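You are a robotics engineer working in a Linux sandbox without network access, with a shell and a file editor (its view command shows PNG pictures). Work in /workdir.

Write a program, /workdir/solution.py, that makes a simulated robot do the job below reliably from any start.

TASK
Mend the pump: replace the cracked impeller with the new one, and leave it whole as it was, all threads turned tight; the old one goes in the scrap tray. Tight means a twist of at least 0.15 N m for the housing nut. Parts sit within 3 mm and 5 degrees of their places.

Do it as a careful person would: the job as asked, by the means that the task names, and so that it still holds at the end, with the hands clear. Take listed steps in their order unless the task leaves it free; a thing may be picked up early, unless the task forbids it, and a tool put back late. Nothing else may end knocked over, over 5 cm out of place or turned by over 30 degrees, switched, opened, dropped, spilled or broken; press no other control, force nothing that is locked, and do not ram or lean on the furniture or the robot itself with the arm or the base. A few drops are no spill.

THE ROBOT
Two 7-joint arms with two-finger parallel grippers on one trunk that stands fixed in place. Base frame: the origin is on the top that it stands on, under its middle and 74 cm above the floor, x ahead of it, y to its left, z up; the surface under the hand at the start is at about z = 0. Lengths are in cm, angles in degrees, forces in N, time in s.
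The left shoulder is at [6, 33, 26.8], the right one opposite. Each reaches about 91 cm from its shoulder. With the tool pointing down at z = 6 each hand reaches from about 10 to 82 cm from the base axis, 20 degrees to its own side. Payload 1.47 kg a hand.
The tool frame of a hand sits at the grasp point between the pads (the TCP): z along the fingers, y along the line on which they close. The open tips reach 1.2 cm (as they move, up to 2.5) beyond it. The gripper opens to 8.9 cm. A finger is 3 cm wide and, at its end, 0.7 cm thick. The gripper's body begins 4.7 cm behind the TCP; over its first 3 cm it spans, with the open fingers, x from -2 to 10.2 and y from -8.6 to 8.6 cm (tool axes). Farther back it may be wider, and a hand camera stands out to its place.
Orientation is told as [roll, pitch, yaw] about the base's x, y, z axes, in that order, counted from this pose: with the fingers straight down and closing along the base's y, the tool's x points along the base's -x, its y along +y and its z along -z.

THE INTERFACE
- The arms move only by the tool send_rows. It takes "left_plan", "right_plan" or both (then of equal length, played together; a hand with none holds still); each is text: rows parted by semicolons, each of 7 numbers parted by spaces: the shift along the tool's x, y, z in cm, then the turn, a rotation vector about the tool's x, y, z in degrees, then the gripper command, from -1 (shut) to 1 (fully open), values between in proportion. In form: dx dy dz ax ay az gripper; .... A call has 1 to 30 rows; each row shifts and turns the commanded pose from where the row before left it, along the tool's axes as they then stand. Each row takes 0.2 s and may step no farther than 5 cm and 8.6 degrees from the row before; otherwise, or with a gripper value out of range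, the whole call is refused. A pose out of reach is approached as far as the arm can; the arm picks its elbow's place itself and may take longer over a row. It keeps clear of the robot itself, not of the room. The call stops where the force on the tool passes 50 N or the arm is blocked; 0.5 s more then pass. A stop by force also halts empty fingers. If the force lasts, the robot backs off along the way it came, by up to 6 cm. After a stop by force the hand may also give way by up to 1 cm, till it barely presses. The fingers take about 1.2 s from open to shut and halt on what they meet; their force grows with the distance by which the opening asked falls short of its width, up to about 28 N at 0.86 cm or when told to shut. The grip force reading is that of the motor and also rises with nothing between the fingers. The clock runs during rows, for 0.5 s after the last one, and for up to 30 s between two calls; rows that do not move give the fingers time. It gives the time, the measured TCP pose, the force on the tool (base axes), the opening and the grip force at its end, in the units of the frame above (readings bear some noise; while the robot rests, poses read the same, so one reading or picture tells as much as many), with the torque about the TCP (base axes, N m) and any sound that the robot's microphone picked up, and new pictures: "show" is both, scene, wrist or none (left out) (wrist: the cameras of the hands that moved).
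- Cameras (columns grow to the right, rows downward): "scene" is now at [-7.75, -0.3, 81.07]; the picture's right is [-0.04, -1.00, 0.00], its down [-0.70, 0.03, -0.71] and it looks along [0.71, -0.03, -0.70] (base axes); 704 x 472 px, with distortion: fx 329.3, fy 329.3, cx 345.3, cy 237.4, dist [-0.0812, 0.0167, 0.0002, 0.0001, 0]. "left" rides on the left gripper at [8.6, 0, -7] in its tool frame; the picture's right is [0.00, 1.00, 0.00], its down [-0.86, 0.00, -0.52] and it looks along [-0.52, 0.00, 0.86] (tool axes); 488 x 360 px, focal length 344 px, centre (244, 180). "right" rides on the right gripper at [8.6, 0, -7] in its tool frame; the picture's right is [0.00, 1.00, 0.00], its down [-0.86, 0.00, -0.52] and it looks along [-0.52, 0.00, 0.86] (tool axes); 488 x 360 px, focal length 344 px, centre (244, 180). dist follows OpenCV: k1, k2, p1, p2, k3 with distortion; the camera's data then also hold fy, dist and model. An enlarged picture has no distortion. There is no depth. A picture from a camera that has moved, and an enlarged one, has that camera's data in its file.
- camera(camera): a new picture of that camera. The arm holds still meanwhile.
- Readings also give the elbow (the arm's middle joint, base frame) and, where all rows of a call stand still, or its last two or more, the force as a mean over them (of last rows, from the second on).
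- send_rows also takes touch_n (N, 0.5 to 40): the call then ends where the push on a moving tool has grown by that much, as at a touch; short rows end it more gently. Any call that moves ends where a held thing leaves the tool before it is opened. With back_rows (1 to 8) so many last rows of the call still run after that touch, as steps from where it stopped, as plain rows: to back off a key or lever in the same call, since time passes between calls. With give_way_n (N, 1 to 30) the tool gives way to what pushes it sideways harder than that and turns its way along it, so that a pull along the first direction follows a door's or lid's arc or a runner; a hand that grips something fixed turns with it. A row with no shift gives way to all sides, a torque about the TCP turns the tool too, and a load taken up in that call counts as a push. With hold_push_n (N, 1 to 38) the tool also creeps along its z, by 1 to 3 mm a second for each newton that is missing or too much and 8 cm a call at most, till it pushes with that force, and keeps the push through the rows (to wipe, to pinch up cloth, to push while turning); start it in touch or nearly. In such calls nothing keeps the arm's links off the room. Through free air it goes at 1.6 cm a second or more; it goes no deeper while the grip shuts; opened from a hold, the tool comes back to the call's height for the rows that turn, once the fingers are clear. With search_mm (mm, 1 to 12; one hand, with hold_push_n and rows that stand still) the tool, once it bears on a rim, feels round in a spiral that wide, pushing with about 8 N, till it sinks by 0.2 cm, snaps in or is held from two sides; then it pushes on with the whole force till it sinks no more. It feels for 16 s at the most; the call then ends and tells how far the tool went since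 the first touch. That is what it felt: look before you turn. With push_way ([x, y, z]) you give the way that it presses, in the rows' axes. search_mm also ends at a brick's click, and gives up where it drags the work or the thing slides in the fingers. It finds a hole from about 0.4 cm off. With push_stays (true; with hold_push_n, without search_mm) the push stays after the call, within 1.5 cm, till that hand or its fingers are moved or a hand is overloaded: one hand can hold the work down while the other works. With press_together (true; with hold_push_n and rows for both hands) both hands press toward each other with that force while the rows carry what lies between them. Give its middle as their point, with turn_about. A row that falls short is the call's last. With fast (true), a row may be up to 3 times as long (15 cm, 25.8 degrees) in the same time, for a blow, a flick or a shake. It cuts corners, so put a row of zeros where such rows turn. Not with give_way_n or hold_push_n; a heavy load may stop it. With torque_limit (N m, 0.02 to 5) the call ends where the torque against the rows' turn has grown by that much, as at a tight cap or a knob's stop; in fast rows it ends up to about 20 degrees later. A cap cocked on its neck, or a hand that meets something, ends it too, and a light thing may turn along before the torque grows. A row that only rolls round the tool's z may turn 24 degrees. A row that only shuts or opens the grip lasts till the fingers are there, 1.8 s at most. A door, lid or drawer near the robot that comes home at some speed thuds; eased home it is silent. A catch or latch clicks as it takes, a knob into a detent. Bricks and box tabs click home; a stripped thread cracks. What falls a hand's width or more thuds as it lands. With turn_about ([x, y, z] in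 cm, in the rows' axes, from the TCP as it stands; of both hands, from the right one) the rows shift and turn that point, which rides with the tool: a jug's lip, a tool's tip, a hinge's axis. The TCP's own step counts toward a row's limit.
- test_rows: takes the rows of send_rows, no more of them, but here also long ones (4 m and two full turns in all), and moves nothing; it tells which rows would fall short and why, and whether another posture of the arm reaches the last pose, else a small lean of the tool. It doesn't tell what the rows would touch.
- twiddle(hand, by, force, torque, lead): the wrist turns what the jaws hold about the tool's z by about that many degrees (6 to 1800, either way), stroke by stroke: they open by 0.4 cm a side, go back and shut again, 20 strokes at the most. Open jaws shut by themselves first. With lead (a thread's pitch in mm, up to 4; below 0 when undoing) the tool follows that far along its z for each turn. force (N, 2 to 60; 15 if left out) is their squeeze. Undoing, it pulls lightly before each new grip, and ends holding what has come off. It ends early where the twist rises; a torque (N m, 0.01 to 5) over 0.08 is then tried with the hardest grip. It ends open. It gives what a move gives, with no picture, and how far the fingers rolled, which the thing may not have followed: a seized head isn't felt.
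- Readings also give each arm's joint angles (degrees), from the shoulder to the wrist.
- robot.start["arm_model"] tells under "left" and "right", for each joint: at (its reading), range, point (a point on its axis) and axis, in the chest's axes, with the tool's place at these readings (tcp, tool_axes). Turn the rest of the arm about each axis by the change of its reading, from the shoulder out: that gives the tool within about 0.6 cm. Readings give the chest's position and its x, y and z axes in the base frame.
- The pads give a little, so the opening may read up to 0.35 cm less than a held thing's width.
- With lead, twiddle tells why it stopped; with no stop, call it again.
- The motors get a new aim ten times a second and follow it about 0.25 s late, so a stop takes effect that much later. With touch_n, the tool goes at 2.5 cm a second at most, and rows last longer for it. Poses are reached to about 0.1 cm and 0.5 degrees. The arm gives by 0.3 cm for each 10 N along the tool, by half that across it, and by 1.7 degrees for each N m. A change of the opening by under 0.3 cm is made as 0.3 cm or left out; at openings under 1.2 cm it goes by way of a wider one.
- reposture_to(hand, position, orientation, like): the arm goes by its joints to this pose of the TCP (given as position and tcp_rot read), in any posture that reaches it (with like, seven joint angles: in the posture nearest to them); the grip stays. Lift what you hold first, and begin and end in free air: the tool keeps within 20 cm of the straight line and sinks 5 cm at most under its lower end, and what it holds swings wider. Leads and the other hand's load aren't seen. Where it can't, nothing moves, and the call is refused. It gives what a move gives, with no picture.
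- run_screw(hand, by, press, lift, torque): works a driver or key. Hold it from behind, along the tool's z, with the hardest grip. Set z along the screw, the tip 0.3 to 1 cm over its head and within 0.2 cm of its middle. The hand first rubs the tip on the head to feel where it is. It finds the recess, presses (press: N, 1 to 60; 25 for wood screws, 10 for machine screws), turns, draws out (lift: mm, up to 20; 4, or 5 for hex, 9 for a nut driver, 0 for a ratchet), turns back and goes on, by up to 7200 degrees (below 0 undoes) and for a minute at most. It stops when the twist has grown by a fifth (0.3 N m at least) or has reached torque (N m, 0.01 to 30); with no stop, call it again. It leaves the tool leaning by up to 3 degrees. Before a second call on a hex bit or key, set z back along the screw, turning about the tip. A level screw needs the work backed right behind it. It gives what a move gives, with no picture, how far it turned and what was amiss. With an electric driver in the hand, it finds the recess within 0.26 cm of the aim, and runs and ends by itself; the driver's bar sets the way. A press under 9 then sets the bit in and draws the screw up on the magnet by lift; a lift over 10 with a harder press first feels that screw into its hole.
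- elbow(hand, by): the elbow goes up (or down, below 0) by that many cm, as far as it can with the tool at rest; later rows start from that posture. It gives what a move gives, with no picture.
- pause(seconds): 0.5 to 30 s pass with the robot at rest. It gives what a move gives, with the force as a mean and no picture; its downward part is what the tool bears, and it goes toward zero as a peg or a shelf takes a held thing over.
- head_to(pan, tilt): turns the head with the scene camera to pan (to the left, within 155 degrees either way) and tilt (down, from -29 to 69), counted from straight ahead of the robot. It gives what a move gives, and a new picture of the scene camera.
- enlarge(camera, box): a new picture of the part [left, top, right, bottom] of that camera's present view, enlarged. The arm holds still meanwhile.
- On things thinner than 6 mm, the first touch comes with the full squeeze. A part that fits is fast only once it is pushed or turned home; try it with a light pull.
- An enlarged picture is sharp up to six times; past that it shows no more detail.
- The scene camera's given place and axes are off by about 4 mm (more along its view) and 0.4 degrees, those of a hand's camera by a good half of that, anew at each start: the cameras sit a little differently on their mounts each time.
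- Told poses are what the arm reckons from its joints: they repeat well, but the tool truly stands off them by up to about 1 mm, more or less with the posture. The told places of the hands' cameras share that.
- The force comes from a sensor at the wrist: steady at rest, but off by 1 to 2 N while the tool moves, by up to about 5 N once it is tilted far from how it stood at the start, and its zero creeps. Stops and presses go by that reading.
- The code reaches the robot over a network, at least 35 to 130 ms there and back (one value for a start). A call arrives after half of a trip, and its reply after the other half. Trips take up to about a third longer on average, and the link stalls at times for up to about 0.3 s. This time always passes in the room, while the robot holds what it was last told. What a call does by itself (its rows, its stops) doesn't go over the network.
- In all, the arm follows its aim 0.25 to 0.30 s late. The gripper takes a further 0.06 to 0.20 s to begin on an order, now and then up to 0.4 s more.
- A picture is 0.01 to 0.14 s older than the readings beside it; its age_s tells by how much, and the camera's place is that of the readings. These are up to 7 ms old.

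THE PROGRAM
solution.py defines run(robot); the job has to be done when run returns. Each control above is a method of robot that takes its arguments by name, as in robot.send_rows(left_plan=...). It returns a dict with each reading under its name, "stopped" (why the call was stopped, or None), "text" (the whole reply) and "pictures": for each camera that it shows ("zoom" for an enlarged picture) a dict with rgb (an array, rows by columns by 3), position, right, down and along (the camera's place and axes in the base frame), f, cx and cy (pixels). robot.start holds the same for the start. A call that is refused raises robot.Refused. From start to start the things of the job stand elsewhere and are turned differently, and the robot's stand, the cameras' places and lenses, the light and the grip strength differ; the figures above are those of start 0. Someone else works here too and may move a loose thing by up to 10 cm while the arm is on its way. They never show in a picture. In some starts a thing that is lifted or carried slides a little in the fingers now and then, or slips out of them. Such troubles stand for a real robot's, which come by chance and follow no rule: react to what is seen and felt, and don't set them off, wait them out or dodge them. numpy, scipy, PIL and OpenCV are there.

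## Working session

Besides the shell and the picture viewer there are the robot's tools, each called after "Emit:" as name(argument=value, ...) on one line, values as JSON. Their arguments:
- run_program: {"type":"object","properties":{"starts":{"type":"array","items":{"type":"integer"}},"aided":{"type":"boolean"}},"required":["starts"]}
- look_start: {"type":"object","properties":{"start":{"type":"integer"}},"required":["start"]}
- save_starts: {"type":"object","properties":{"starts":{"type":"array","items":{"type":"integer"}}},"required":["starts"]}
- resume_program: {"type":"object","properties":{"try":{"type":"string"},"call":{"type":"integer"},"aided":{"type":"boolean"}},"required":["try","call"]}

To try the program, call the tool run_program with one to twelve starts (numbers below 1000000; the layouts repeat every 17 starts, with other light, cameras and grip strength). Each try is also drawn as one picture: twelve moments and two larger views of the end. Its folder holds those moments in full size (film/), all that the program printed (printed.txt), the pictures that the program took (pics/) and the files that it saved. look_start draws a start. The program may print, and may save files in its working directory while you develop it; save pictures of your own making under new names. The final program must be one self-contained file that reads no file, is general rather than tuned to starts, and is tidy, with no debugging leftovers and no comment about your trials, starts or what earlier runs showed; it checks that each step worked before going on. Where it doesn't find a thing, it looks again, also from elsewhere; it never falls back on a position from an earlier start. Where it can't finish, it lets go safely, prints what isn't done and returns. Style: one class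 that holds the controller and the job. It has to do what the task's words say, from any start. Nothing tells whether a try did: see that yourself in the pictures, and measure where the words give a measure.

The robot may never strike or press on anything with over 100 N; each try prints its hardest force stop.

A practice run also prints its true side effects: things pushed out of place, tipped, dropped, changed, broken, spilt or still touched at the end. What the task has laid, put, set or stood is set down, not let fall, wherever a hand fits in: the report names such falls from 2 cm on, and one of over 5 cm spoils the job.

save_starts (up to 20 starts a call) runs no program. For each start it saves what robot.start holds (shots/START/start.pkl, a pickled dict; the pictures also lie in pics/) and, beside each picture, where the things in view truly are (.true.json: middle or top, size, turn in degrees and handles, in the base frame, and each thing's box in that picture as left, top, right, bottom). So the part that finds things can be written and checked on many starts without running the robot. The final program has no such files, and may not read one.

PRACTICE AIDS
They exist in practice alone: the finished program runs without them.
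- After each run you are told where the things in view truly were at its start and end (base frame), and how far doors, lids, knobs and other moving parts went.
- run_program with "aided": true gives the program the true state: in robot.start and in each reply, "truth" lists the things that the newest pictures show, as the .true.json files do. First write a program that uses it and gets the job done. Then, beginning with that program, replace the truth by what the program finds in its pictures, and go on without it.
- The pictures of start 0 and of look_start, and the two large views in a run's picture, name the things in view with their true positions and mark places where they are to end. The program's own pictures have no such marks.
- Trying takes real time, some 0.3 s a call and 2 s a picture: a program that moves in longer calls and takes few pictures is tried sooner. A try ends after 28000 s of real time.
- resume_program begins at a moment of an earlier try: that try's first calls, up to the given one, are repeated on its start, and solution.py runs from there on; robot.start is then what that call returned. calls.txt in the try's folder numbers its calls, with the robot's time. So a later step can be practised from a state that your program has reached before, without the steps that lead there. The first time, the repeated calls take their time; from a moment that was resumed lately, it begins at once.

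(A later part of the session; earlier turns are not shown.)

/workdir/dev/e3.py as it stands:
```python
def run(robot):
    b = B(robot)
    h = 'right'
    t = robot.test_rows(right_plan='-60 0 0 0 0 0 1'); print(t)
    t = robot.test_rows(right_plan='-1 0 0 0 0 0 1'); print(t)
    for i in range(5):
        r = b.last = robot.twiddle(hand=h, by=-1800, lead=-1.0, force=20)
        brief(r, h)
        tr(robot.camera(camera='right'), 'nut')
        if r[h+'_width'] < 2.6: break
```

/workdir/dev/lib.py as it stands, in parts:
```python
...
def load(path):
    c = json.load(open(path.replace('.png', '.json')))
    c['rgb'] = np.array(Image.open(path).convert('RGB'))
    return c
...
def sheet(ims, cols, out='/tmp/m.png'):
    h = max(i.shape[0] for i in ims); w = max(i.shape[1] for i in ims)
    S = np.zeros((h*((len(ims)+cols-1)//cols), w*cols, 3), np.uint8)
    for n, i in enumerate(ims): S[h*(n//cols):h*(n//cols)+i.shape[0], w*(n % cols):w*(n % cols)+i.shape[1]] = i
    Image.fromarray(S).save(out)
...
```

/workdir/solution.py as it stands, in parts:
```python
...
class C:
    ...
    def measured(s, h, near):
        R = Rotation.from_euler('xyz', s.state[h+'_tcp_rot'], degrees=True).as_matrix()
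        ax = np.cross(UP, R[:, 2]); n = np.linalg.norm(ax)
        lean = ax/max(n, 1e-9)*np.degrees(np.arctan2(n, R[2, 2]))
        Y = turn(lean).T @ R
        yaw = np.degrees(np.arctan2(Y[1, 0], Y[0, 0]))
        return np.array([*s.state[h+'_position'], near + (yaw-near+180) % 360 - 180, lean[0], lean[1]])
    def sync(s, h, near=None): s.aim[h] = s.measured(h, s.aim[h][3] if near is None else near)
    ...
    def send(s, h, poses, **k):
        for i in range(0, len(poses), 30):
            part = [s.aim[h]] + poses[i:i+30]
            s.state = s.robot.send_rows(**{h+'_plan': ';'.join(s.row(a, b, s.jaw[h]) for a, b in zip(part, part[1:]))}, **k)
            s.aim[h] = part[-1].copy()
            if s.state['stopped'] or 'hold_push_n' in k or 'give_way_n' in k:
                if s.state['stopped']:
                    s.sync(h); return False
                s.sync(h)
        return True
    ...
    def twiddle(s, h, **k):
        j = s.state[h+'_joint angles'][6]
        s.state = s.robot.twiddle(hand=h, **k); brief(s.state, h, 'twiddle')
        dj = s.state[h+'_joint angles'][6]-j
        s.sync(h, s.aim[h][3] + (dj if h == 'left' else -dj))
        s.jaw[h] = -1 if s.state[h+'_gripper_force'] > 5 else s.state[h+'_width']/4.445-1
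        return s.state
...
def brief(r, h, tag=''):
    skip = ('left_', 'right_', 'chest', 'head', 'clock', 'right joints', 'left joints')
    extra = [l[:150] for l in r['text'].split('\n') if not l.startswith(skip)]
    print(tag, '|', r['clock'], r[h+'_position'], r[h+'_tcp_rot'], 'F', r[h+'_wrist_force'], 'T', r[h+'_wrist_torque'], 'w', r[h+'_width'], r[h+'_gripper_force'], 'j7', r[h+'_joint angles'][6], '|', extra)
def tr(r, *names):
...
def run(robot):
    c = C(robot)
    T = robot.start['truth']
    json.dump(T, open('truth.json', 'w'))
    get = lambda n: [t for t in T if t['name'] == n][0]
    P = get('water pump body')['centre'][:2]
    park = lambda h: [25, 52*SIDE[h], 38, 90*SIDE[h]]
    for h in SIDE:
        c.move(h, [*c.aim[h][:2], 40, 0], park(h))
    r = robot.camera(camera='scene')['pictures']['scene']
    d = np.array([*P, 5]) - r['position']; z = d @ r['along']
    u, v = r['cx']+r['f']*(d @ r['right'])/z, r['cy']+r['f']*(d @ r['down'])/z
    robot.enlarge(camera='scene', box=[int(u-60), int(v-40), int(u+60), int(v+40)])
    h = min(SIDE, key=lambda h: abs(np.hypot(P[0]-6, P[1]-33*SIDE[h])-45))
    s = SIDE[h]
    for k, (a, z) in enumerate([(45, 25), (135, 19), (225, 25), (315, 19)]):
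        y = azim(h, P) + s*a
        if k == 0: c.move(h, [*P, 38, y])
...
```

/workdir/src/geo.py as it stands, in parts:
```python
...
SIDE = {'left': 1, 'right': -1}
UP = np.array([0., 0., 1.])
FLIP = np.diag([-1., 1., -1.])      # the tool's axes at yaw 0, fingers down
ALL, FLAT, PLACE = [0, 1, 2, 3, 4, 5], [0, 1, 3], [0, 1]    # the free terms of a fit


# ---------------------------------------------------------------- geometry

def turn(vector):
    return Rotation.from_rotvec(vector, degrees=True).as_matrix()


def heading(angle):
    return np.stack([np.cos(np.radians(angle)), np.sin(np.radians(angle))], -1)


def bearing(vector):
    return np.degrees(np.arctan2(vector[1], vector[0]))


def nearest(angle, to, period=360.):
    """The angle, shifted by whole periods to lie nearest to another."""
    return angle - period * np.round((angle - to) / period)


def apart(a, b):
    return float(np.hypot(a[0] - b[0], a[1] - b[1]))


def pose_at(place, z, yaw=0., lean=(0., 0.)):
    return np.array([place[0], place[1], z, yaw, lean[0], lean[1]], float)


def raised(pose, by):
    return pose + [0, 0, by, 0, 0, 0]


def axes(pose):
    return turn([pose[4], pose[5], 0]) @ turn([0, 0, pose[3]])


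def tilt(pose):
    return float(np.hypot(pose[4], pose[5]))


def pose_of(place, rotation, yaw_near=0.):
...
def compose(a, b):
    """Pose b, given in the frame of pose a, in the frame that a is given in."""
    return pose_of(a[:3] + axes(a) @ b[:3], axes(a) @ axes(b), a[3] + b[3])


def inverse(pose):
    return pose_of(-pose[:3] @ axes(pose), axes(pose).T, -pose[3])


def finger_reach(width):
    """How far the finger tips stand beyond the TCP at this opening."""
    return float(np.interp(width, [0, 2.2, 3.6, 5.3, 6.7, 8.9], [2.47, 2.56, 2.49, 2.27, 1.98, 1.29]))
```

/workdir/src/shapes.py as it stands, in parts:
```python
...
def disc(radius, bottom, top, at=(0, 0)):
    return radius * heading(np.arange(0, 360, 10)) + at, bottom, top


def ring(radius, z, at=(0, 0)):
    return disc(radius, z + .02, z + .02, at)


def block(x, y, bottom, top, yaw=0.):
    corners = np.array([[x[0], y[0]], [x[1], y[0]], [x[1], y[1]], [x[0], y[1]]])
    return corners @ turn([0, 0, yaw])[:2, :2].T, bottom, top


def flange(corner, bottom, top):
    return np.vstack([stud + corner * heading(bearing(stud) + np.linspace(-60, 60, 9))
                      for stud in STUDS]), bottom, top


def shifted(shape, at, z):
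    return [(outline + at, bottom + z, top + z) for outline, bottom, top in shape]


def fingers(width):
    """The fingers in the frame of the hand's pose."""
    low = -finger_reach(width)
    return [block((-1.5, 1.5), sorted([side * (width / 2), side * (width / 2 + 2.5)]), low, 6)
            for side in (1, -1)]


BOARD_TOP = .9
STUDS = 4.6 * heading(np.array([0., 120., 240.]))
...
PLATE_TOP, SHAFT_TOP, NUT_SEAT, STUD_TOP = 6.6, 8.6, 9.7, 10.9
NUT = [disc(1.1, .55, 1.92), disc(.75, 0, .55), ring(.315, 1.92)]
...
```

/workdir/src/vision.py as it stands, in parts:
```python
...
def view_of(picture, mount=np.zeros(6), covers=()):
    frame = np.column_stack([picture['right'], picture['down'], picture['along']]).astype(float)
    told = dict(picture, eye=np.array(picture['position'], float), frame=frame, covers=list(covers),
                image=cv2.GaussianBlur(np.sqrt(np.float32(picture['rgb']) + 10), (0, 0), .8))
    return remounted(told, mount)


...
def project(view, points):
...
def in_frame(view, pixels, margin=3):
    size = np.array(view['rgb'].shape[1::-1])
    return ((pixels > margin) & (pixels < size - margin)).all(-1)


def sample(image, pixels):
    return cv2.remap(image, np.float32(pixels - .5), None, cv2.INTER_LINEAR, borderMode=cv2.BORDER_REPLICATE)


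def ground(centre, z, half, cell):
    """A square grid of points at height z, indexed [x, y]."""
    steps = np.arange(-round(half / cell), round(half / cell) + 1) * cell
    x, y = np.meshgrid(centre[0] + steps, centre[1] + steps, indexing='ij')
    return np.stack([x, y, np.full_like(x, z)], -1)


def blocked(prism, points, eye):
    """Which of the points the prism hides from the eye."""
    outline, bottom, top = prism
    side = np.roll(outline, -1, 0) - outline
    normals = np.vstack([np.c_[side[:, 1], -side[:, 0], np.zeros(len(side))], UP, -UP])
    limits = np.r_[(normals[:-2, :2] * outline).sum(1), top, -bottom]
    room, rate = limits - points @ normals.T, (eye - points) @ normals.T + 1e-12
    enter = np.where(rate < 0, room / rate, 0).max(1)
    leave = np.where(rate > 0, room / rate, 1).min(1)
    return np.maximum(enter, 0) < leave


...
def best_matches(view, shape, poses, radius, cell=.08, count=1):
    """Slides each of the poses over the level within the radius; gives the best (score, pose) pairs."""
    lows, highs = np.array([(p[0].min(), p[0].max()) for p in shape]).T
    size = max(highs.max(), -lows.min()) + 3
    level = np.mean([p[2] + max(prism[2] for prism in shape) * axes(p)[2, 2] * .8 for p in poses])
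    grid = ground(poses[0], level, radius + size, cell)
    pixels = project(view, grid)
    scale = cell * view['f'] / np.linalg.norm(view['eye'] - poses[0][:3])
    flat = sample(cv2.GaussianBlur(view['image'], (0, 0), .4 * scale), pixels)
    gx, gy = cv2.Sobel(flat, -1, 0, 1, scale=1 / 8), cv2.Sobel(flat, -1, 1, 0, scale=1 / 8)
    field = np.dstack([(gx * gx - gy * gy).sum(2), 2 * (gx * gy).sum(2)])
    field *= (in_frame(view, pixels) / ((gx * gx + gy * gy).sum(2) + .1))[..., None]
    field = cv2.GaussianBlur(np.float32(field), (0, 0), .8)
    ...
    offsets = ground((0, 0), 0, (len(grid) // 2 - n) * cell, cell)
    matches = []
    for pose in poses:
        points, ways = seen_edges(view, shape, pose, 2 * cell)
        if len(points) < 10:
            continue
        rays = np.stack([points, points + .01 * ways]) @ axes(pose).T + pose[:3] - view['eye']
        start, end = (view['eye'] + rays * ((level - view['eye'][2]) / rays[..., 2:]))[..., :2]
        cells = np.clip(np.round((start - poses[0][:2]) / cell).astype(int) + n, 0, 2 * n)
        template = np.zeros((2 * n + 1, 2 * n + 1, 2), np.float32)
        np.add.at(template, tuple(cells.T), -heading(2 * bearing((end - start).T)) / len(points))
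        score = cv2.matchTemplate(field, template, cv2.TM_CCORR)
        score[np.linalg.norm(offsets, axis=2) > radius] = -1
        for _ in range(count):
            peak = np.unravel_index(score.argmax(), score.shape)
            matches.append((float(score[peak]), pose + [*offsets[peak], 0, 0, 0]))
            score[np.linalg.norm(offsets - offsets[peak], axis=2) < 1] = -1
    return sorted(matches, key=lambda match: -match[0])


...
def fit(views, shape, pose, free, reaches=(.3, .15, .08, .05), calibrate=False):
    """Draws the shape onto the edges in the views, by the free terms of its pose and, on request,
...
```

View /tmp/m.png

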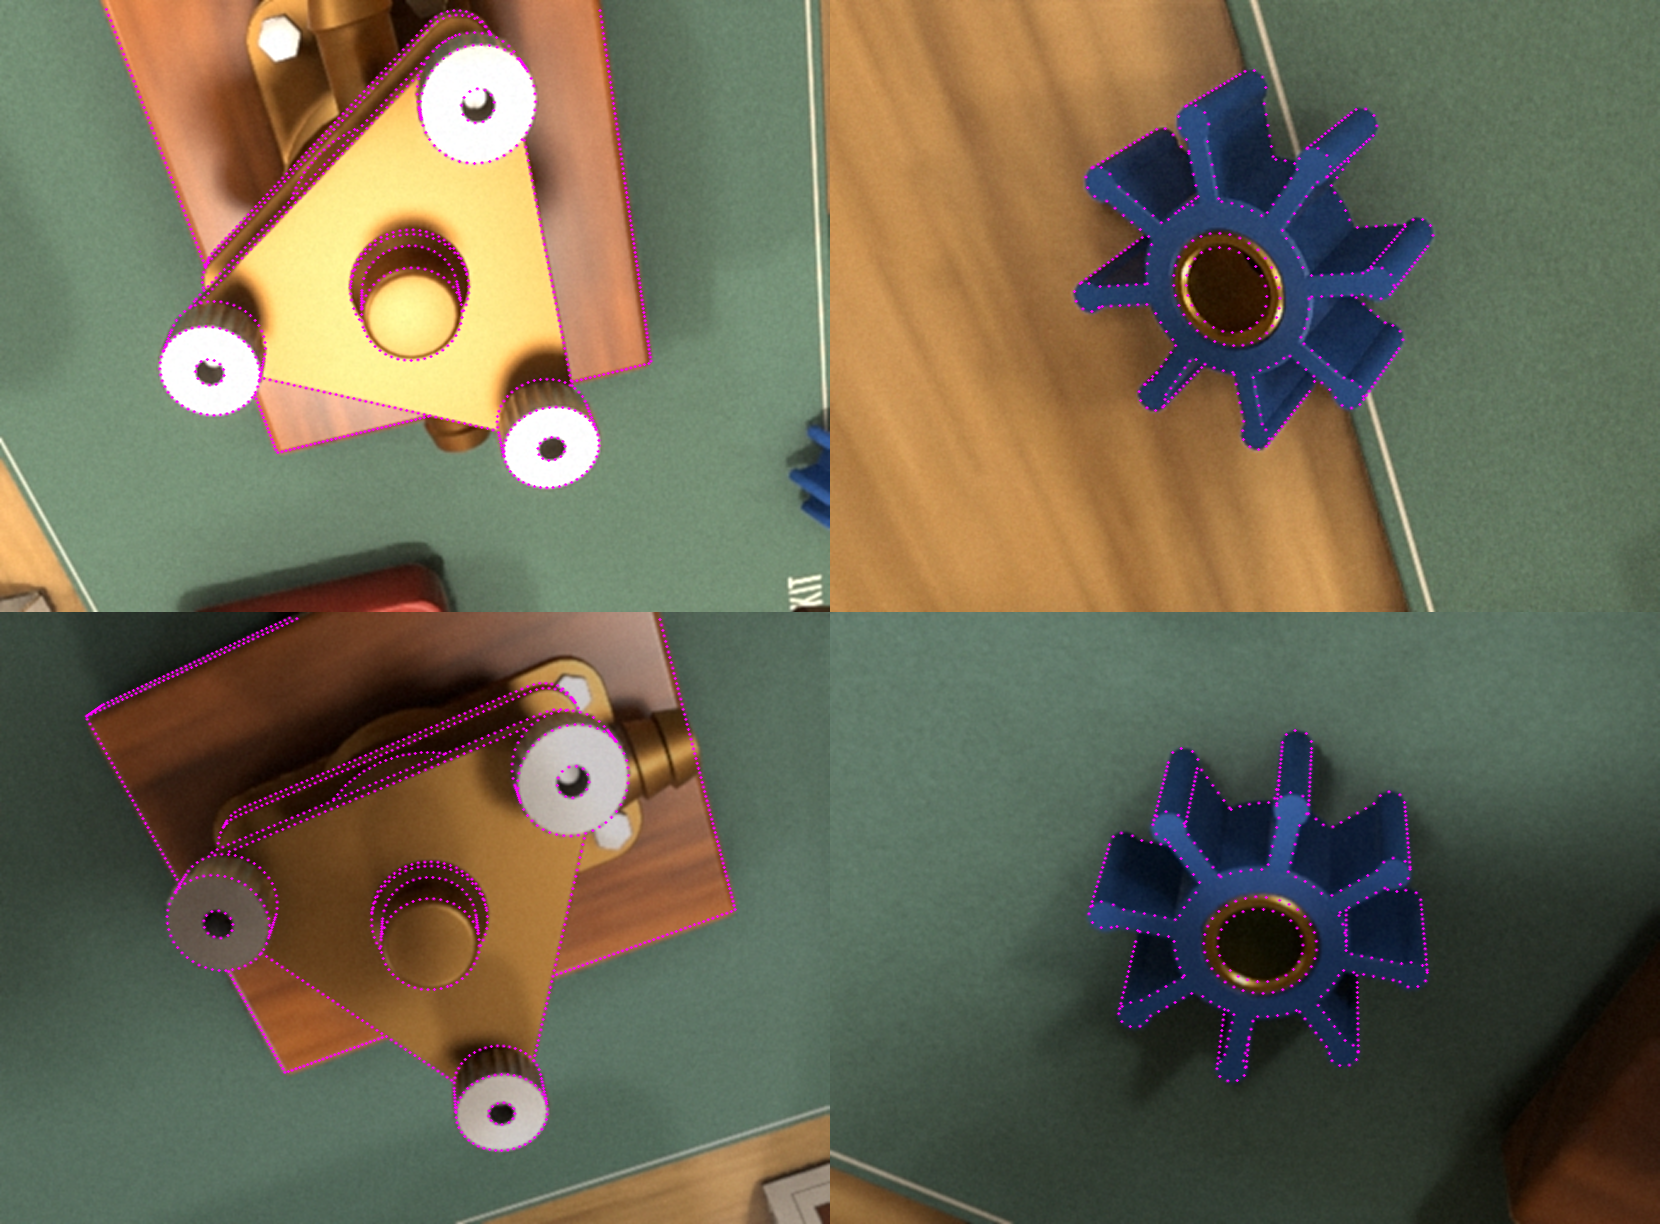

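```bash
cd /workdir; python3 - <<'E'
s=open('src/shapes.py').read()
i=s.index("NUT = [")
s=s[:i]+'''NUT = [disc(1.1, .7, 1.92), disc(.79, 0, .7), ring(.315, 1.92)]
HOUSING = [disc(3.06, 0, 2.45), flange(.89, 2.45, 3.1), disc(1.09, 3.4, 4.75), ring(1.39, 3.1)] \\
    + [ring(.37, 3.1, stud) for stud in STUDS]
IMPELLER = [disc(1.3, 0, 2.2), ring(.82, 2.2), ring(.64, 2.19)] \\
    + [block((1.2, 2.2), (-.16, .16), 0, 2.2, yaw) for yaw in range(0, 360, 45)] \\
    + [disc(.225, 0, 2.2, 2.28 * heading(yaw)) for yaw in range(0, 360, 45)]
BARE_PUMP = [block((-6.5, 6.5), (-8, 8), 0, 2), flange(.89, 5.9, 6.5), disc(2.95, 6.5, PLATE_TOP),
             disc(.58, PLATE_TOP, SHAFT_TOP)] \\
    + [disc(.3, 6.5, STUD_TOP - .3, stud) for stud in STUDS] \\
    + [disc(.2, STUD_TOP - .3, STUD_TOP, stud) for stud in STUDS]
TRAY = [(np.vstack([corner + 1.2 * heading(yaw + np.linspace(0, 90, 7)) for corner, yaw in
                    (((4.3, 5.3), 0), ((-4.3, 5.3), 90), ((-4.3, -5.3), 180), ((4.3, -5.3), 270))]), 0, 2.8)]


'''
open('src/shapes.py','w').write(s)
E
cat > dev/t3.py <<'E'
from lib import *
ims = []
for n in (0, 2, 4, 10, 11, 13, 14, 16):
    v = view_of(load(f'/workdir/runs/011_start{n}/pics/004_scene.png'))
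    G = ground((42, 0), .9, 55, .5); px = project(v, G)
    rgb = sample(v['rgb'], px)*in_frame(v, px)[..., None]
    hsv = cv2.cvtColor(np.float32(rgb)/255, cv2.COLOR_RGB2HSV)
    T = json.load(open(f'/workdir/runs/011_start{n}/truth.json'))
    def at(p, z=.9):
        u = project(v, [p[0], p[1], z]).astype(int); c = np.median(v['rgb'][u[1]-2:u[1]+3, u[0]-2:u[0]+3].reshape(-1, 3), 0)
        return np.round(cv2.cvtColor(np.float32([[c]])/255, cv2.COLOR_RGB2HSV)[0, 0]*[1, 100, 100]).astype(int)
    g = lambda nm: [x for x in T if x['name'] == nm][0]
    P = np.array(g('water pump body')['centre'][:2]); side = P[0] > 50
    print(n, 'board', at(P+([-20, 0] if side else [0, -16])), 'tray', at(g('scrap tray')['top'], 1.3), 'base', at(P+([-7, 0] if side else [-5.5, 0]), 2.9), 'wood', at([45, 28], 0) if side else at(P+[10, -42], 0), 'flange', at(P+[-1.5, 1.5], 10.6), 'imp', at(np.array(g('impeller')['centre'][:2])+[1.1, 0], 2.5))
    ims.append(cv2.resize(rgb[::-1, ::-1].astype(np.uint8), None, fx=1.9, fy=1.9))
sheet(ims, 4)
E
cd dev; python3 t3.py
```

```text
0 board [125  18  51] tray [ 6 72 75] base [23 60 40] wood [32 57 80] flange [24 30 94] imp [224  49  41]
2 board [123  17  50] tray [ 7 58 84] base [21 66 61] wood [33 54 80] flange [31 66 76] imp [30 35 75]
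4 board [134  21  55] tray [ 7 67 85] base [25 50 40] wood [34 52 86] flange [26 27 97] imp [229  38  46]
10 board [136  22  53] tray [ 6 60 73] base [23 69 56] wood [35 49 84] flange [34 63 73] imp [219  38  46]
11 board [128  19  47] tray [ 6 65 75] base [31 67 31] wood [33 55 76] flange [32 57 75] imp [32 48 78]
13 board [134  18  47] tray [ 6 61 78] base [23 72 58] wood [34 55 69] flange [32 64 66] imp [ 8 14 64]
14 board [157  23  49] tray [ 3 60 74] base [23 66 34] wood [33 44 77] flange [31 61 60] imp [228  13  45]
16 board [146  21  46] tray [ 5 58 73] base [22 68 57] wood [33 50 71] flange [32 64 62] imp [229  25  51]
```

View /tmp/m.png

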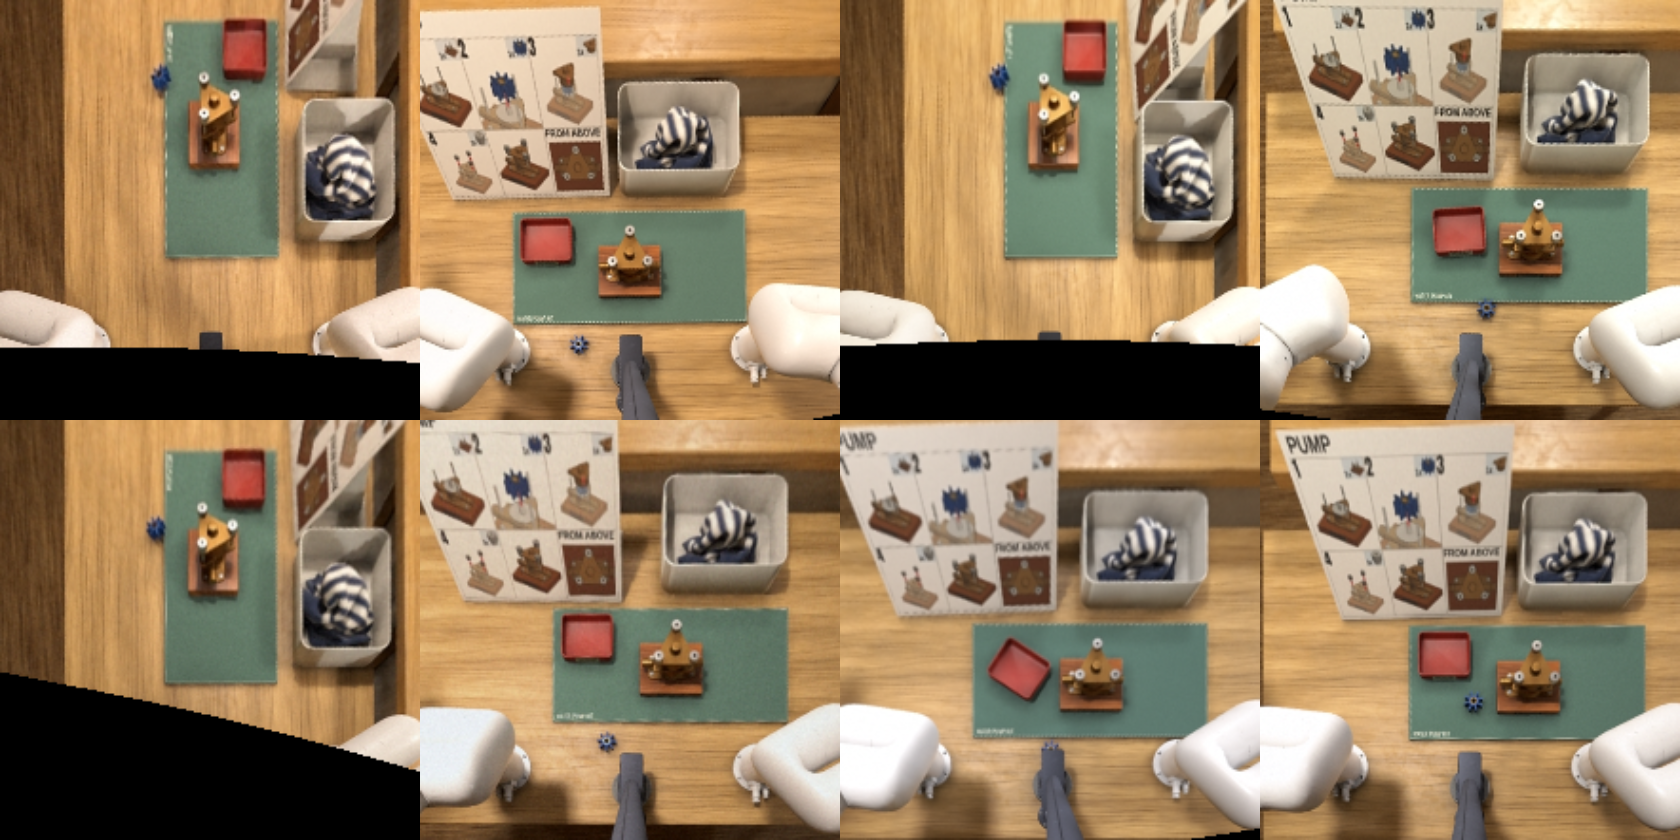

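```bash
cd /workdir; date; python3 - <<'E'
s=open('src/shapes.py').read()
s=s.rstrip('\n')+'''

# What the hand has to keep clear of.
PUMP_BULK = [BARE_PUMP[0], block((-3, 3), (-8, 8), 0, 6), flange(1.2, 0, 11.7)]
TRAY_BULK = [block((-5.5, 5.5), (-6.5, 6.5), 0, .4)] \\
    + [block((5.1, 5.5), (-6.5, 6.5), 0, 2.8, yaw) for yaw in (0, 180)] \\
    + [block((6.1, 6.5), (-5.5, 5.5), 0, 2.8, yaw) for yaw in (90, 270)]

NUTS = ['first nut', 'second nut', 'third nut']
# period: of the yaw (0: round); grip: the TCP's height over the foot; width: across the grip.
KINDS = {
    'nut': dict(shape=NUT, bulk=[disc(1.2, 0, 1.9)], radius=1.2, height=1.9, period=0,
                grip=3.1, width=2.2, opening=4.2),
    'housing': dict(shape=HOUSING, bulk=[flange(.9, 0, 4.8)], radius=5.5, height=4.8, period=120,
                    grip=6., width=2.15, opening=4.4),
    'impeller': dict(shape=IMPELLER, bulk=[disc(2.5, 0, 2.2)], radius=2.5, height=2.2, period=45,
                     grip=2.65, width=4.85, opening=6.6),
    'tray': dict(shape=TRAY, bulk=TRAY_BULK, radius=8.5, height=2.8, period=180),
    'pump': dict(shape=BARE_PUMP, bulk=PUMP_BULK, radius=8., height=11.6, period=360),
}


def kind(name):
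    return KINDS[name.split()[-1]]


'''
open('src/shapes.py','w').write(s)
s=open('src/vision.py').read()
s=s.replace("""    lows, highs = np.array([(p[0].min(), p[0].max()) for p in shape]).T
    size = max(highs.max(), -lows.min()) + 3
""","""    size = max(np.abs(prism[0]).max() for prism in shape) + 3
""")
s=s.replace("""        cells = np.clip(np.round((start - poses[0][:2]) / cell).astype(int) + n, 0, 2 * n)
        template = np.zeros((2 * n + 1, 2 * n + 1, 2), np.float32)
        np.add.at(template, tuple(cells.T), -heading(2 * bearing((end - start).T)) / len(points))
""","""        cells = np.round((start - poses[0][:2]) / cell).astype(int)
        inside = (np.abs(cells) <= n).all(1)
        template = np.zeros((2 * n + 1, 2 * n + 1, 2), np.float32)
        np.add.at(template, tuple(cells[inside].T + n),
                  -heading(2 * bearing((end - start)[inside].T)) / len(points))
""")
s+='''def colours(view, grid):
    """Hue (degrees), saturation and value at the grid's points; the value is 0 outside the picture."""
    pixels = project(view, grid)
    rgb = sample(np.float32(view['rgb']), pixels) * in_frame(view, pixels)[..., None]
    return np.moveaxis(cv2.cvtColor(np.float32(rgb / 255), cv2.COLOR_RGB2HSV), 2, 0)


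def coloured(name, hue, saturation, value):
    """Where a thing of that name could be, by its colour."""
    if name == 'board':
        return (hue > 85) & (hue < 185) & (saturation > .07) & (value > .12)
    if name == 'tray':
        return ((hue < 13) | (hue > 340)) & (saturation > .45) & (value > .2)
    if name == 'new impeller':
        return (hue > 200) & (hue < 250) & (saturation > .3) & (value > .1)
    if name == 'old impeller':
        return (value > 0) & (value < .22) & (saturation < .6)
    if name in NUTS:
        return (value > .15) & (saturation < .3) & ~coloured('board', hue, saturation, value)
    return (hue > 13) & (hue < 50) & (saturation > .35)


def morphed(mask, how, cells):
    kernel = cv2.getStructuringElement(cv2.MORPH_ELLIPSE, (cells, cells))
    return cv2.morphologyEx(np.uint8(mask), how, kernel) > 0


def patches(mask):
    """The mask's connected patches, the largest first."""
    count, labels, stats, _ = cv2.connectedComponentsWithStats(np.uint8(mask))
    return [labels == k + 1 for k in np.argsort(-stats[1:, cv2.CC_STAT_AREA])[:40]]


def hull(mask):
    outline = cv2.convexHull(cv2.findNonZero(np.uint8(mask)))
    return cv2.fillConvexPoly(np.zeros(mask.shape, np.uint8), outline, 1) > 0


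def room_within(mask):
    return cv2.distanceTransform(np.uint8(mask), cv2.DIST_L2, 5) * CELL


'''
open('src/vision.py','w').write(s)
s=open('src/geo.py').read()
s=s.replace("# the free terms of a fit\n","""# the free terms of a fit
TRAVEL, PARKED = 20., 33.           # heights of the TCP: over the kit, over everything
MAP_MIDDLE, MAP_HALF, CELL = (45., 0.), 65., .5
""")
s=s.replace('''def axes(pose):''','''def backed(pose, by):
    """The pose moved along its own upward axis."""
    return pose + np.r_[by * axes(pose)[:, 2], 0, 0, 0]


def axes(pose):''')
s+='''def shoulder(hand):
    return np.array([6., 33. * SIDE[hand], 26.8])


def middle_yaw(hand, place):
    """The yaw that puts the wrist's roll in the middle of its range at this place."""
    return bearing(place[:2] - shoulder(hand)[:2]) + 180 * SIDE[hand]


def wound(hand, pose):
    """The pose with its yaw brought into the wrist's range."""
    return pose_at(pose, pose[2], nearest(pose[3], middle_yaw(hand, pose)), pose[4:])


def leaned(hand, pose, by, about):
    """The pose leaned toward the shoulder, about a point."""
    rotation = turn([*(-by * heading(middle_yaw(hand, pose) - 90)), 0])
    return pose_of(about + rotation @ (pose[:3] - about), rotation @ axes(pose), pose[3])


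def strain(hand, pose):
    """How awkward the pose is for the arm: 0 is easy, 10 or more is at its limit."""
    axis, out = axes(pose)[:, 2], np.r_[-heading(middle_yaw(hand, pose)), 0]
    wrist = pose[:3] + 24.7 * axis - 7.6 * (out - axis * (axis @ out))
    far = np.linalg.norm(wrist - shoulder(hand)) - 60
    near = 30 - apart(pose, shoulder(hand))
    twist = abs(pose[3] - middle_yaw(hand, pose)) - 145
    return max(far, 0) ** 2 / 2 + max(near, 0) ** 2 / 8 + max(twist, 0) ** 2 / 40


def line(start, end, step, degrees=8.3):
    change = end - start
    count = int(np.ceil(max(1, np.linalg.norm(change[:3]) / step, np.linalg.norm(change[3:]) / degrees)))
    return [start + change * (k + 1) / count for k in range(count)]


def arc(hand, start, end, step):
    """Poses from start to end along a bow round the shoulder."""
    ends = [[apart(pose, shoulder(hand)), bearing(pose[:2] - shoulder(hand)[:2])] for pose in (start, end)]
    swing = np.radians(abs(ends[1][1] - ends[0][1])) * max(ends[0][0], ends[1][0])
    length = np.linalg.norm([swing, ends[1][0] - ends[0][0], end[2] - start[2]])
    count = max(len(line(start, end, step)), int(np.ceil(length / step)))
    return [np.r_[shoulder(hand)[:2] + radius * heading(angle), pose[2:]] for (radius, angle), pose
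            in zip(np.linspace(*ends, count + 1)[1:], np.linspace(start, end, count + 1)[1:])]


def rows_text(poses, width):
    """The rows that lead through the poses, from the first on, with this opening."""
    rows = []
    for start, end in zip(poses, poses[1:]):
        tool = axes(start) @ FLIP
        spin = Rotation.from_matrix(tool.T @ axes(end) @ FLIP).as_rotvec(degrees=True)
        rows.append([*((end[:3] - start[:3]) @ tool), *spin, np.clip(width / 4.45 - 1, -1, 1)])
    return ';'.join(' '.join('%.4f' % number for number in row) for row in rows)


def hand_points(width):
    """Points on the underside of the hand, in the frame of its pose."""
    half = width / 2
    finger = [(x, side * y, z) for side in (1, -1) for x, y, z in
              [(x, y, -finger_reach(width)) for x in (-1, 1) for y in (half, half + .8)]
              + [(x, y, z) for x in (-1.5, 1.5) for y, z in ((half + 1.5, 0), (half + 4.2, 3.5))]]
    body = [(x, y, z) for x in (-11, -7, -3, 2) for y in (-4.5, 0, 4.5) for z in (4.7, 9)]
    wrist = [(*(5 * heading(angle)), z) for angle in range(0, 360, 60) for z in (11, 18)]
    return np.array(finger + body + wrist, float)


def gaps(shape, pose, points):
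    """About how far each point lies outside the shape; below 0 inside."""
    local = (points - pose[:3]) @ axes(pose)
    return np.min([(local @ normals.T - limits).max(1) for normals, limits in map(faces, shape)], 0)


def faces(prism):
    outline, bottom, top = prism
    side = np.roll(outline, -1, 0) - outline
    normals = side[:, ::-1] * [1, -1] / np.linalg.norm(side, axis=1, keepdims=True)
    return (np.vstack([np.c_[normals, np.zeros(len(side))], UP, -UP]),
            np.r_[(normals * outline).sum(1), top, -bottom])


'''
open('src/geo.py','w').write(s)
s=open('src/vision.py').read()
a=s.index("    outline, bottom, top = prism\n"); b=s.index("    room, rate =")
s=s[:a]+"    normals, limits = faces(prism)\n"+s[b:]
open('src/vision.py','w').write(s)
E
cat > src/job.py <<'E'
# ---------------------------------------------------------------- the controller and the job

class PumpMender:
    """A step that has to be taken again raises LookupError; one that can't be done, RuntimeError."""

    def __init__(self, robot):
        self.robot, self.state = robot, dict(robot.start)
        self.aim, self.opening, self.lens, self.mount = {}, {}, {}, {}
        for hand, side in SIDE.items():
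            place, roll = np.array(self.state[hand + '_position']), self.state[hand + '_joint angles'][6]
            self.aim[hand] = self.measured(hand, middle_yaw(hand, place) + side * roll)
            self.opening[hand] = self.state[hand + '_width']
            self.lens[hand] = view_of(robot.start['pictures'][hand]), self.aim[hand]
        self.hand = None            # the hand in the work area; the other is parked
        self.worker = None          # the hand that works on the pump
        self.held = None            # the name of what the hand holds
        self.grasp = None           # its pose in the hand's frame
        self.lying = {}             # where the loose things were last seen
        self.fitted = {'old impeller', 'housing', *NUTS}
        self.stud = dict(zip(NUTS, STUDS))
        self.grid = ground(MAP_MIDDLE, BOARD_TOP, MAP_HALF, CELL)
        self.board_room = self.free_room = self.scene = None

    # ---- moving

    def call(self, control, **arguments):
        reply = getattr(self.robot, control)(**arguments)
        self.state.update(reply)
        return reply

    def measured(self, hand, yaw_near=None):
        rotation = Rotation.from_euler('xyz', self.state[hand + '_tcp_rot'], degrees=True).as_matrix()
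        return pose_of(np.array(self.state[hand + '_position'], float), rotation,
                       self.aim[hand][3] if yaw_near is None else yaw_near)

    def reading(self, name):
        return np.array(self.state[self.hand + '_' + name])

    def send(self, poses, **options):
        """Leads the hand through the poses; tells whether it got to the last."""
        hand = self.hand
        for first in range(0, len(poses), 30):
            part = [self.aim[hand], *poses[first:first + 30]]
            reply = self.call('send_rows', **{hand + '_plan': rows_text(part, self.opening[hand])}, **options)
            short = bool(reply['stopped']) or 'out of reach' in reply['text']
            self.aim[hand] = part[-1]
            if short or 'hold_push_n' in options or 'give_way_n' in options:
                self.aim[hand] = self.measured(hand, part[len(part) // 2][3] if short else None)
            if self.held and self.reading('width') < .6 * kind(self.held)['width']:
                name, self.held = self.held, None
                self.lying[name] = compose(self.measured(hand), self.grasp)
                raise LookupError('the %s slipped out of the fingers' % name)
            if short:
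                return False
        return True

    def move(self, goal, step=3., **options):
        return self.send(line(self.aim[self.hand], goal, step), **options)

    def roll(self, by, degrees=23.9, **options):
        start = self.aim[self.hand]
        return self.send(line(start, start + [0, 0, 0, by, 0, 0], 1, degrees), **options)

    def grip(self, width):
        self.opening[self.hand] = width
        self.send([self.aim[self.hand]])
        return float(self.reading('width'))

    def route(self, goal):
        """The poses that lead to the goal over everything on the way, ending slowly."""
        hand, start, step = self.hand, self.aim[self.hand], 3. if self.held else 4.5
        near = backed(goal, .3)
        poses = [start]
        if apart(start, goal) > 2 or abs(start[3] - goal[3]) > 20:
            up, over = (backed(pose, max(0, TRAVEL - pose[2]) / axes(pose)[2, 2]) for pose in (start, near))
            poses += line(start, up, step)
            if abs(up[2] - over[2]) > 8:
                low = min(up, over, key=lambda pose: pose[2])
                inward = max(0, apart(low, shoulder(hand)) - 50) * heading(middle_yaw(hand, low))
                poses += arc(hand, up, pose_at(low[:2] + inward, max(up[2], over[2]), low[3]), step)
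            poses += arc(hand, poses[-1], over, step)
        return poses[1:] + line(poses[-1], near, step) + [goal, goal]

    def go(self, goal):
        if not self.send(self.route(goal)):
            raise LookupError('the %s hand did not get through' % self.hand)

    def can_go(self, goal):
        poses = [self.aim[self.hand], *self.route(goal)]
        poses = [poses[k] for k in np.linspace(0, len(poses) - 1, min(len(poses), 25)).round().astype(int)]
        plan = {self.hand + '_plan': rows_text(poses, self.opening[self.hand])}
        return 'short' not in self.robot.test_rows(**plan)['text']

    def park(self):
        if self.hand:
            start = self.aim[self.hand]
            place = shoulder(self.hand)[:2] + 30 * heading(50 * SIDE[self.hand])
            yaw = np.clip(start[3] - middle_yaw(self.hand, start), -140, 140) + middle_yaw(self.hand, place)
            self.go(pose_at(place, PARKED, yaw))
        self.hand = None

    def use(self, hand):
        if hand != self.hand:
            self.park()
            self.hand = hand
        if hand not in self.mount:
            self.calibrate()

    # ---- choosing places

    def on_map(self, layer, points):
        cells = np.round((np.asarray(points)[..., :2] - self.grid[0, 0, :2]) / CELL).astype(int)
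        return layer[tuple(np.moveaxis(np.clip(cells, 0, len(layer) - 1), -1, 0))]

    def ground_at(self, points):
        return np.where(self.on_map(self.board_room, points) > 0, BOARD_TOP, 0.)

    def room_at(self, points, but):
        return np.min([gaps(kind(name)['bulk'], pose, points)
                       for name, pose in self.lying.items() if name != but], 0)

    def cost(self, goal, name):
        """How badly the hand fits there when it is opened for the named part."""
        points = hand_points(kind(name)['opening']) @ axes(goal).T + goal[:3]
        tight = np.maximum(1.2 - self.room_at(points, name), 0) ** 2 \
            + np.maximum(2 - self.on_map(self.free_room, points), 0) * (points[:, 2] < 28) / 4 \
            + np.maximum(self.ground_at(points) + .1 - points[:, 2], 0) * 10
        return tight.sum() + strain(self.hand, goal) + tilt(goal) / 10

    def choose(self, goals, name):
        """The best of the goals that the hand can reach."""
        goals = [wound(self.hand, goal) for goal in goals]
        costs = [self.cost(goal, name) + abs(goal[3] - self.aim[self.hand][3]) / 400 for goal in goals]
        for k in np.argsort(costs)[:15]:
            if costs[k] < 25 and self.can_go(goals[k]):
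                return goals[k]
        raise LookupError('the %s hand finds no way to the %s' % (self.hand, name))

    def free_spots(self, name):
        """Places on the board where the part can stand, the best first."""
        radius, cells = kind(name)['radius'], self.grid[::4, ::4].reshape(-1, 3)
        cells = cells[self.on_map(self.board_room, cells) > min(radius, 3.5) + 1.5]
        room = self.room_at(cells + [0, 0, .3], name) - radius
        if 'tray' in self.lying:
            room[gaps(TRAY, self.lying['tray'], cells + UP) < 0] = -9
        costs = [np.maximum(5 - gap, 0) ** 2 / 2 + apart(cell, self.lying['pump']) / 5
                 + 2 * strain(self.worker, wound(self.worker, pose_at(cell, TRAVEL, 0)) * [1, 1, 1, 0, 1, 1]
                              + [0, 0, 0, middle_yaw(self.worker, cell), 0, 0])
                 for cell, gap in zip(cells, room)]
        return [cells[k] for k in np.argsort(costs) if room[k] > 1]

    # ---- looking

    def look(self, middle, radius):
        """An enlarged view from the hand's camera of what lies within the radius of a point."""
        pose, (lens, taken_at) = self.measured(self.hand), self.lens[self.hand]
        point = axes(taken_at) @ ((middle - pose[:3]) @ axes(pose)) + taken_at[:3]
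        covers = [(fingers(self.reading('width')), pose)]
        return view_of(self.enlarge(self.hand, lens, point, radius), self.mount.get(self.hand, np.zeros(6)), covers)

    def enlarge(self, camera, view, point, radius):
        size = np.array(view['rgb'].shape[1::-1]) / 2
        half = size * np.clip(view['f'] * radius / np.linalg.norm(point - view['eye']) / size[1], 1 / 6, 1)
        middle = np.clip(project(view, point), half, 2 * size - half)
        box = [int(round(edge)) for edge in (*(middle - half), *(middle + half))]
        return self.call('enlarge', camera=camera, box=box)['pictures']['zoom']

    def shape_of(self, name):
        if name != 'pump':
            return kind(name)['shape']
        parts = [part for part in sorted(self.fitted) if 'impeller' not in part]
        return BARE_PUMP + [prism for part in parts for prism in shifted(kind(part)['shape'], *self.seat(part))]

    def seat(self, name):
        return (self.stud[name], NUT_SEAT) if name in NUTS else (np.zeros(2), PLATE_TOP)

    def seat_pose(self, name):
        return compose(self.lying['pump'], pose_at(*self.seat(name)))

    def match(self, view, name, guess, radius, swing=360, free=FLAT):
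        """The pose of the named thing near the guess, and the share of its edges that confirm it."""
        shape, period = self.shape_of(name), kind(name)['period']
        step = 20 / min(kind(name)['radius'], 5)
        span = min(swing, period / 2)
        poses = [guess + [0, 0, 0, yaw, 0, 0] for yaw in np.arange(-(span // step), span // step + 1) * step]
        cell = .06 if radius + kind(name)['radius'] < 5 else .1 if radius + kind(name)['radius'] < 12 else .16
        fits = [fit([view], shape, pose, free)[:2] for _, pose in best_matches(view, shape, poses, radius, cell)[:3]]
        return max(fits, key=lambda found: found[1], default=(guess, 0.))

    def survey(self):
        """Maps the board and the free table round it from the head's camera."""
        self.park()
        for head in (None, (0, 60), (0, 42), (35, 55), (-35, 55)):
            reply = self.call('head_to', pan=head[0], tilt=head[1]) if head else self.call('camera', camera='scene')
            self.scene = view_of(reply['pictures']['scene'])
            hue, saturation, value = seen = colours(self.scene, self.grid)
            green = patches(morphed(coloured('board', *seen), cv2.MORPH_OPEN, 3))
            if green and green[0].sum() * CELL ** 2 > 700:
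                break
        else:
            raise RuntimeError("the kit's board is not in sight")
        board = morphed(hull(green[0]), cv2.MORPH_DILATE, 3)
        rim = morphed(board, cv2.MORPH_DILATE, 17) & ~board & (value > 0)
        table = (np.abs(hue - np.median(hue[rim])) < 9) & (saturation > .65 * np.median(saturation[rim]))
        free = morphed(table | morphed(board, cv2.MORPH_DILATE, 5), cv2.MORPH_CLOSE, 3)
        for patch in patches(~free):
            free |= patch & (patch.sum() * CELL ** 2 < 100)
        free = next(patch for patch in patches(free) if patch[board].any())
        self.board_room, self.free_room = room_within(board), room_within(free | (self.grid[..., 0] < 14))

    def sightings(self, view, name):
        """Places where the view shows the thing's colour in about its size, the likeliest first."""
        fine = ground(MAP_MIDDLE, BOARD_TOP + 1, MAP_HALF, CELL / 2)
        mask = coloured(name, *colours(view, fine))
        mask &= self.on_map(self.board_room if name == 'pump' else self.free_room, fine) > 0
        area, found = np.pi * kind(name)['radius'] ** 2, []
        for patch in patches(morphed(mask, cv2.MORPH_CLOSE, 3)):
            share = patch.sum() * (CELL / 2) ** 2 / area
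            if .04 < share < 4:
                found.append((abs(np.log(share)), fine[patch].mean(0)))
        return [place for _, place in sorted(found, key=lambda item: item[0])]

    def spot_from_head(self, name):
        """Finds the pump or the tray in the head's camera."""
        for place in self.sightings(self.scene, name)[:3]:
            view = view_of(self.enlarge('scene', self.scene, place, 15))
            pose, quality = self.match(view, name, pose_at(place, BOARD_TOP), 7)
            if quality > .35:
                self.lying[name] = pose
                return
        raise LookupError('the %s is not in sight' % name)

    def calibrate(self):
        """Finds how the hand's camera truly sits, from views of the pump all round."""
        views, poses = [], []
        self.opening[self.hand] = 8.9
        turns = np.array([-135, -45, 45, 135]) + middle_yaw(self.hand, self.lying['pump'])
        for k, yaw in enumerate(sorted(turns, key=lambda yaw: abs(yaw - self.aim[self.hand][3]))):
            pump = self.lying['pump']
            goal = pose_at(pump[:2] + 2.5 * heading(yaw + (90, 0, -90, 0)[k]), TRAVEL + 3 * (k % 2 == 0), yaw)
            if self.can_go(goal):
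                self.go(goal)
                view = self.look(pump[:3] + 9 * UP, 8)
                pose, quality = self.match(self.covered(view), 'pump', pump, 3, 12)
                if quality > .35:
                    views, poses, self.lying['pump'] = views + [view], poses + [pose], pose
        if len(views) < 2:
            raise LookupError('the pump is not where it was seen')
        pose, quality, mount = fit(views, self.shape_of('pump'), np.mean(poses, 0), FLAT,
                                   (.5, .3, .15, .08, .05), calibrate=True)
        if quality < .6:
            raise LookupError('the views of the pump do not agree')
        self.lying['pump'], self.mount[self.hand] = pose, mount

    def covered(self, view):
        """Adds what hides parts of the pump to the view's covers."""
        if self.held:
            view['covers'].append((kind(self.held)['shape'], compose(self.measured(self.hand), self.grasp)))
        for name in self.fitted:
            if 'impeller' in name:
                view['covers'].append((kind(name)['bulk'], self.seat_pose(name)))
        return view

    def see_pump(self, yaw):
        """Measures the pump from above, looking past what the hand holds."""
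        for radius, height in ((2, 22), (2, 22), (12, 26)):
            pump = self.lying['pump']
            self.go(pose_at(pump[:2] + 3 * heading(yaw), height, yaw))
            view = self.covered(self.look(pump[:3] + 8 * UP, 5.5 + radius))
            pose, quality = self.match(view, 'pump', pump, radius, 4 * radius)
            if quality > .6:
                self.lying['pump'] = pose
                if apart(pose, pump) < 1.5:
                    return
        if quality <= .6:
            raise LookupError('the pump is not where it was seen')

    def see_held(self):
        """Measures how the part sits in the fingers."""
        hand, part = self.measured(self.hand), kind(self.held)
        guess = compose(hand, self.grasp)
        view = self.look(backed(guess, .6 * part['height'])[:3], part['radius'] + 1.2)
        pose, quality = self.match(view, self.held, guess, .8, 10, ALL)
        if quality > .6:
            self.grasp = compose(inverse(hand), pose)

    def hover(self, name, place):
        """Takes the hand to where its camera has a good view of the place."""
        self.go(self.choose([leaned(self.hand, pose_at(place, place[2] + 15, yaw), by, place[:3])
                             for yaw in range(0, 360, 30) for by in (0, 10, 20, 30)], name))

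    def see_lying(self, name, guess, radius):
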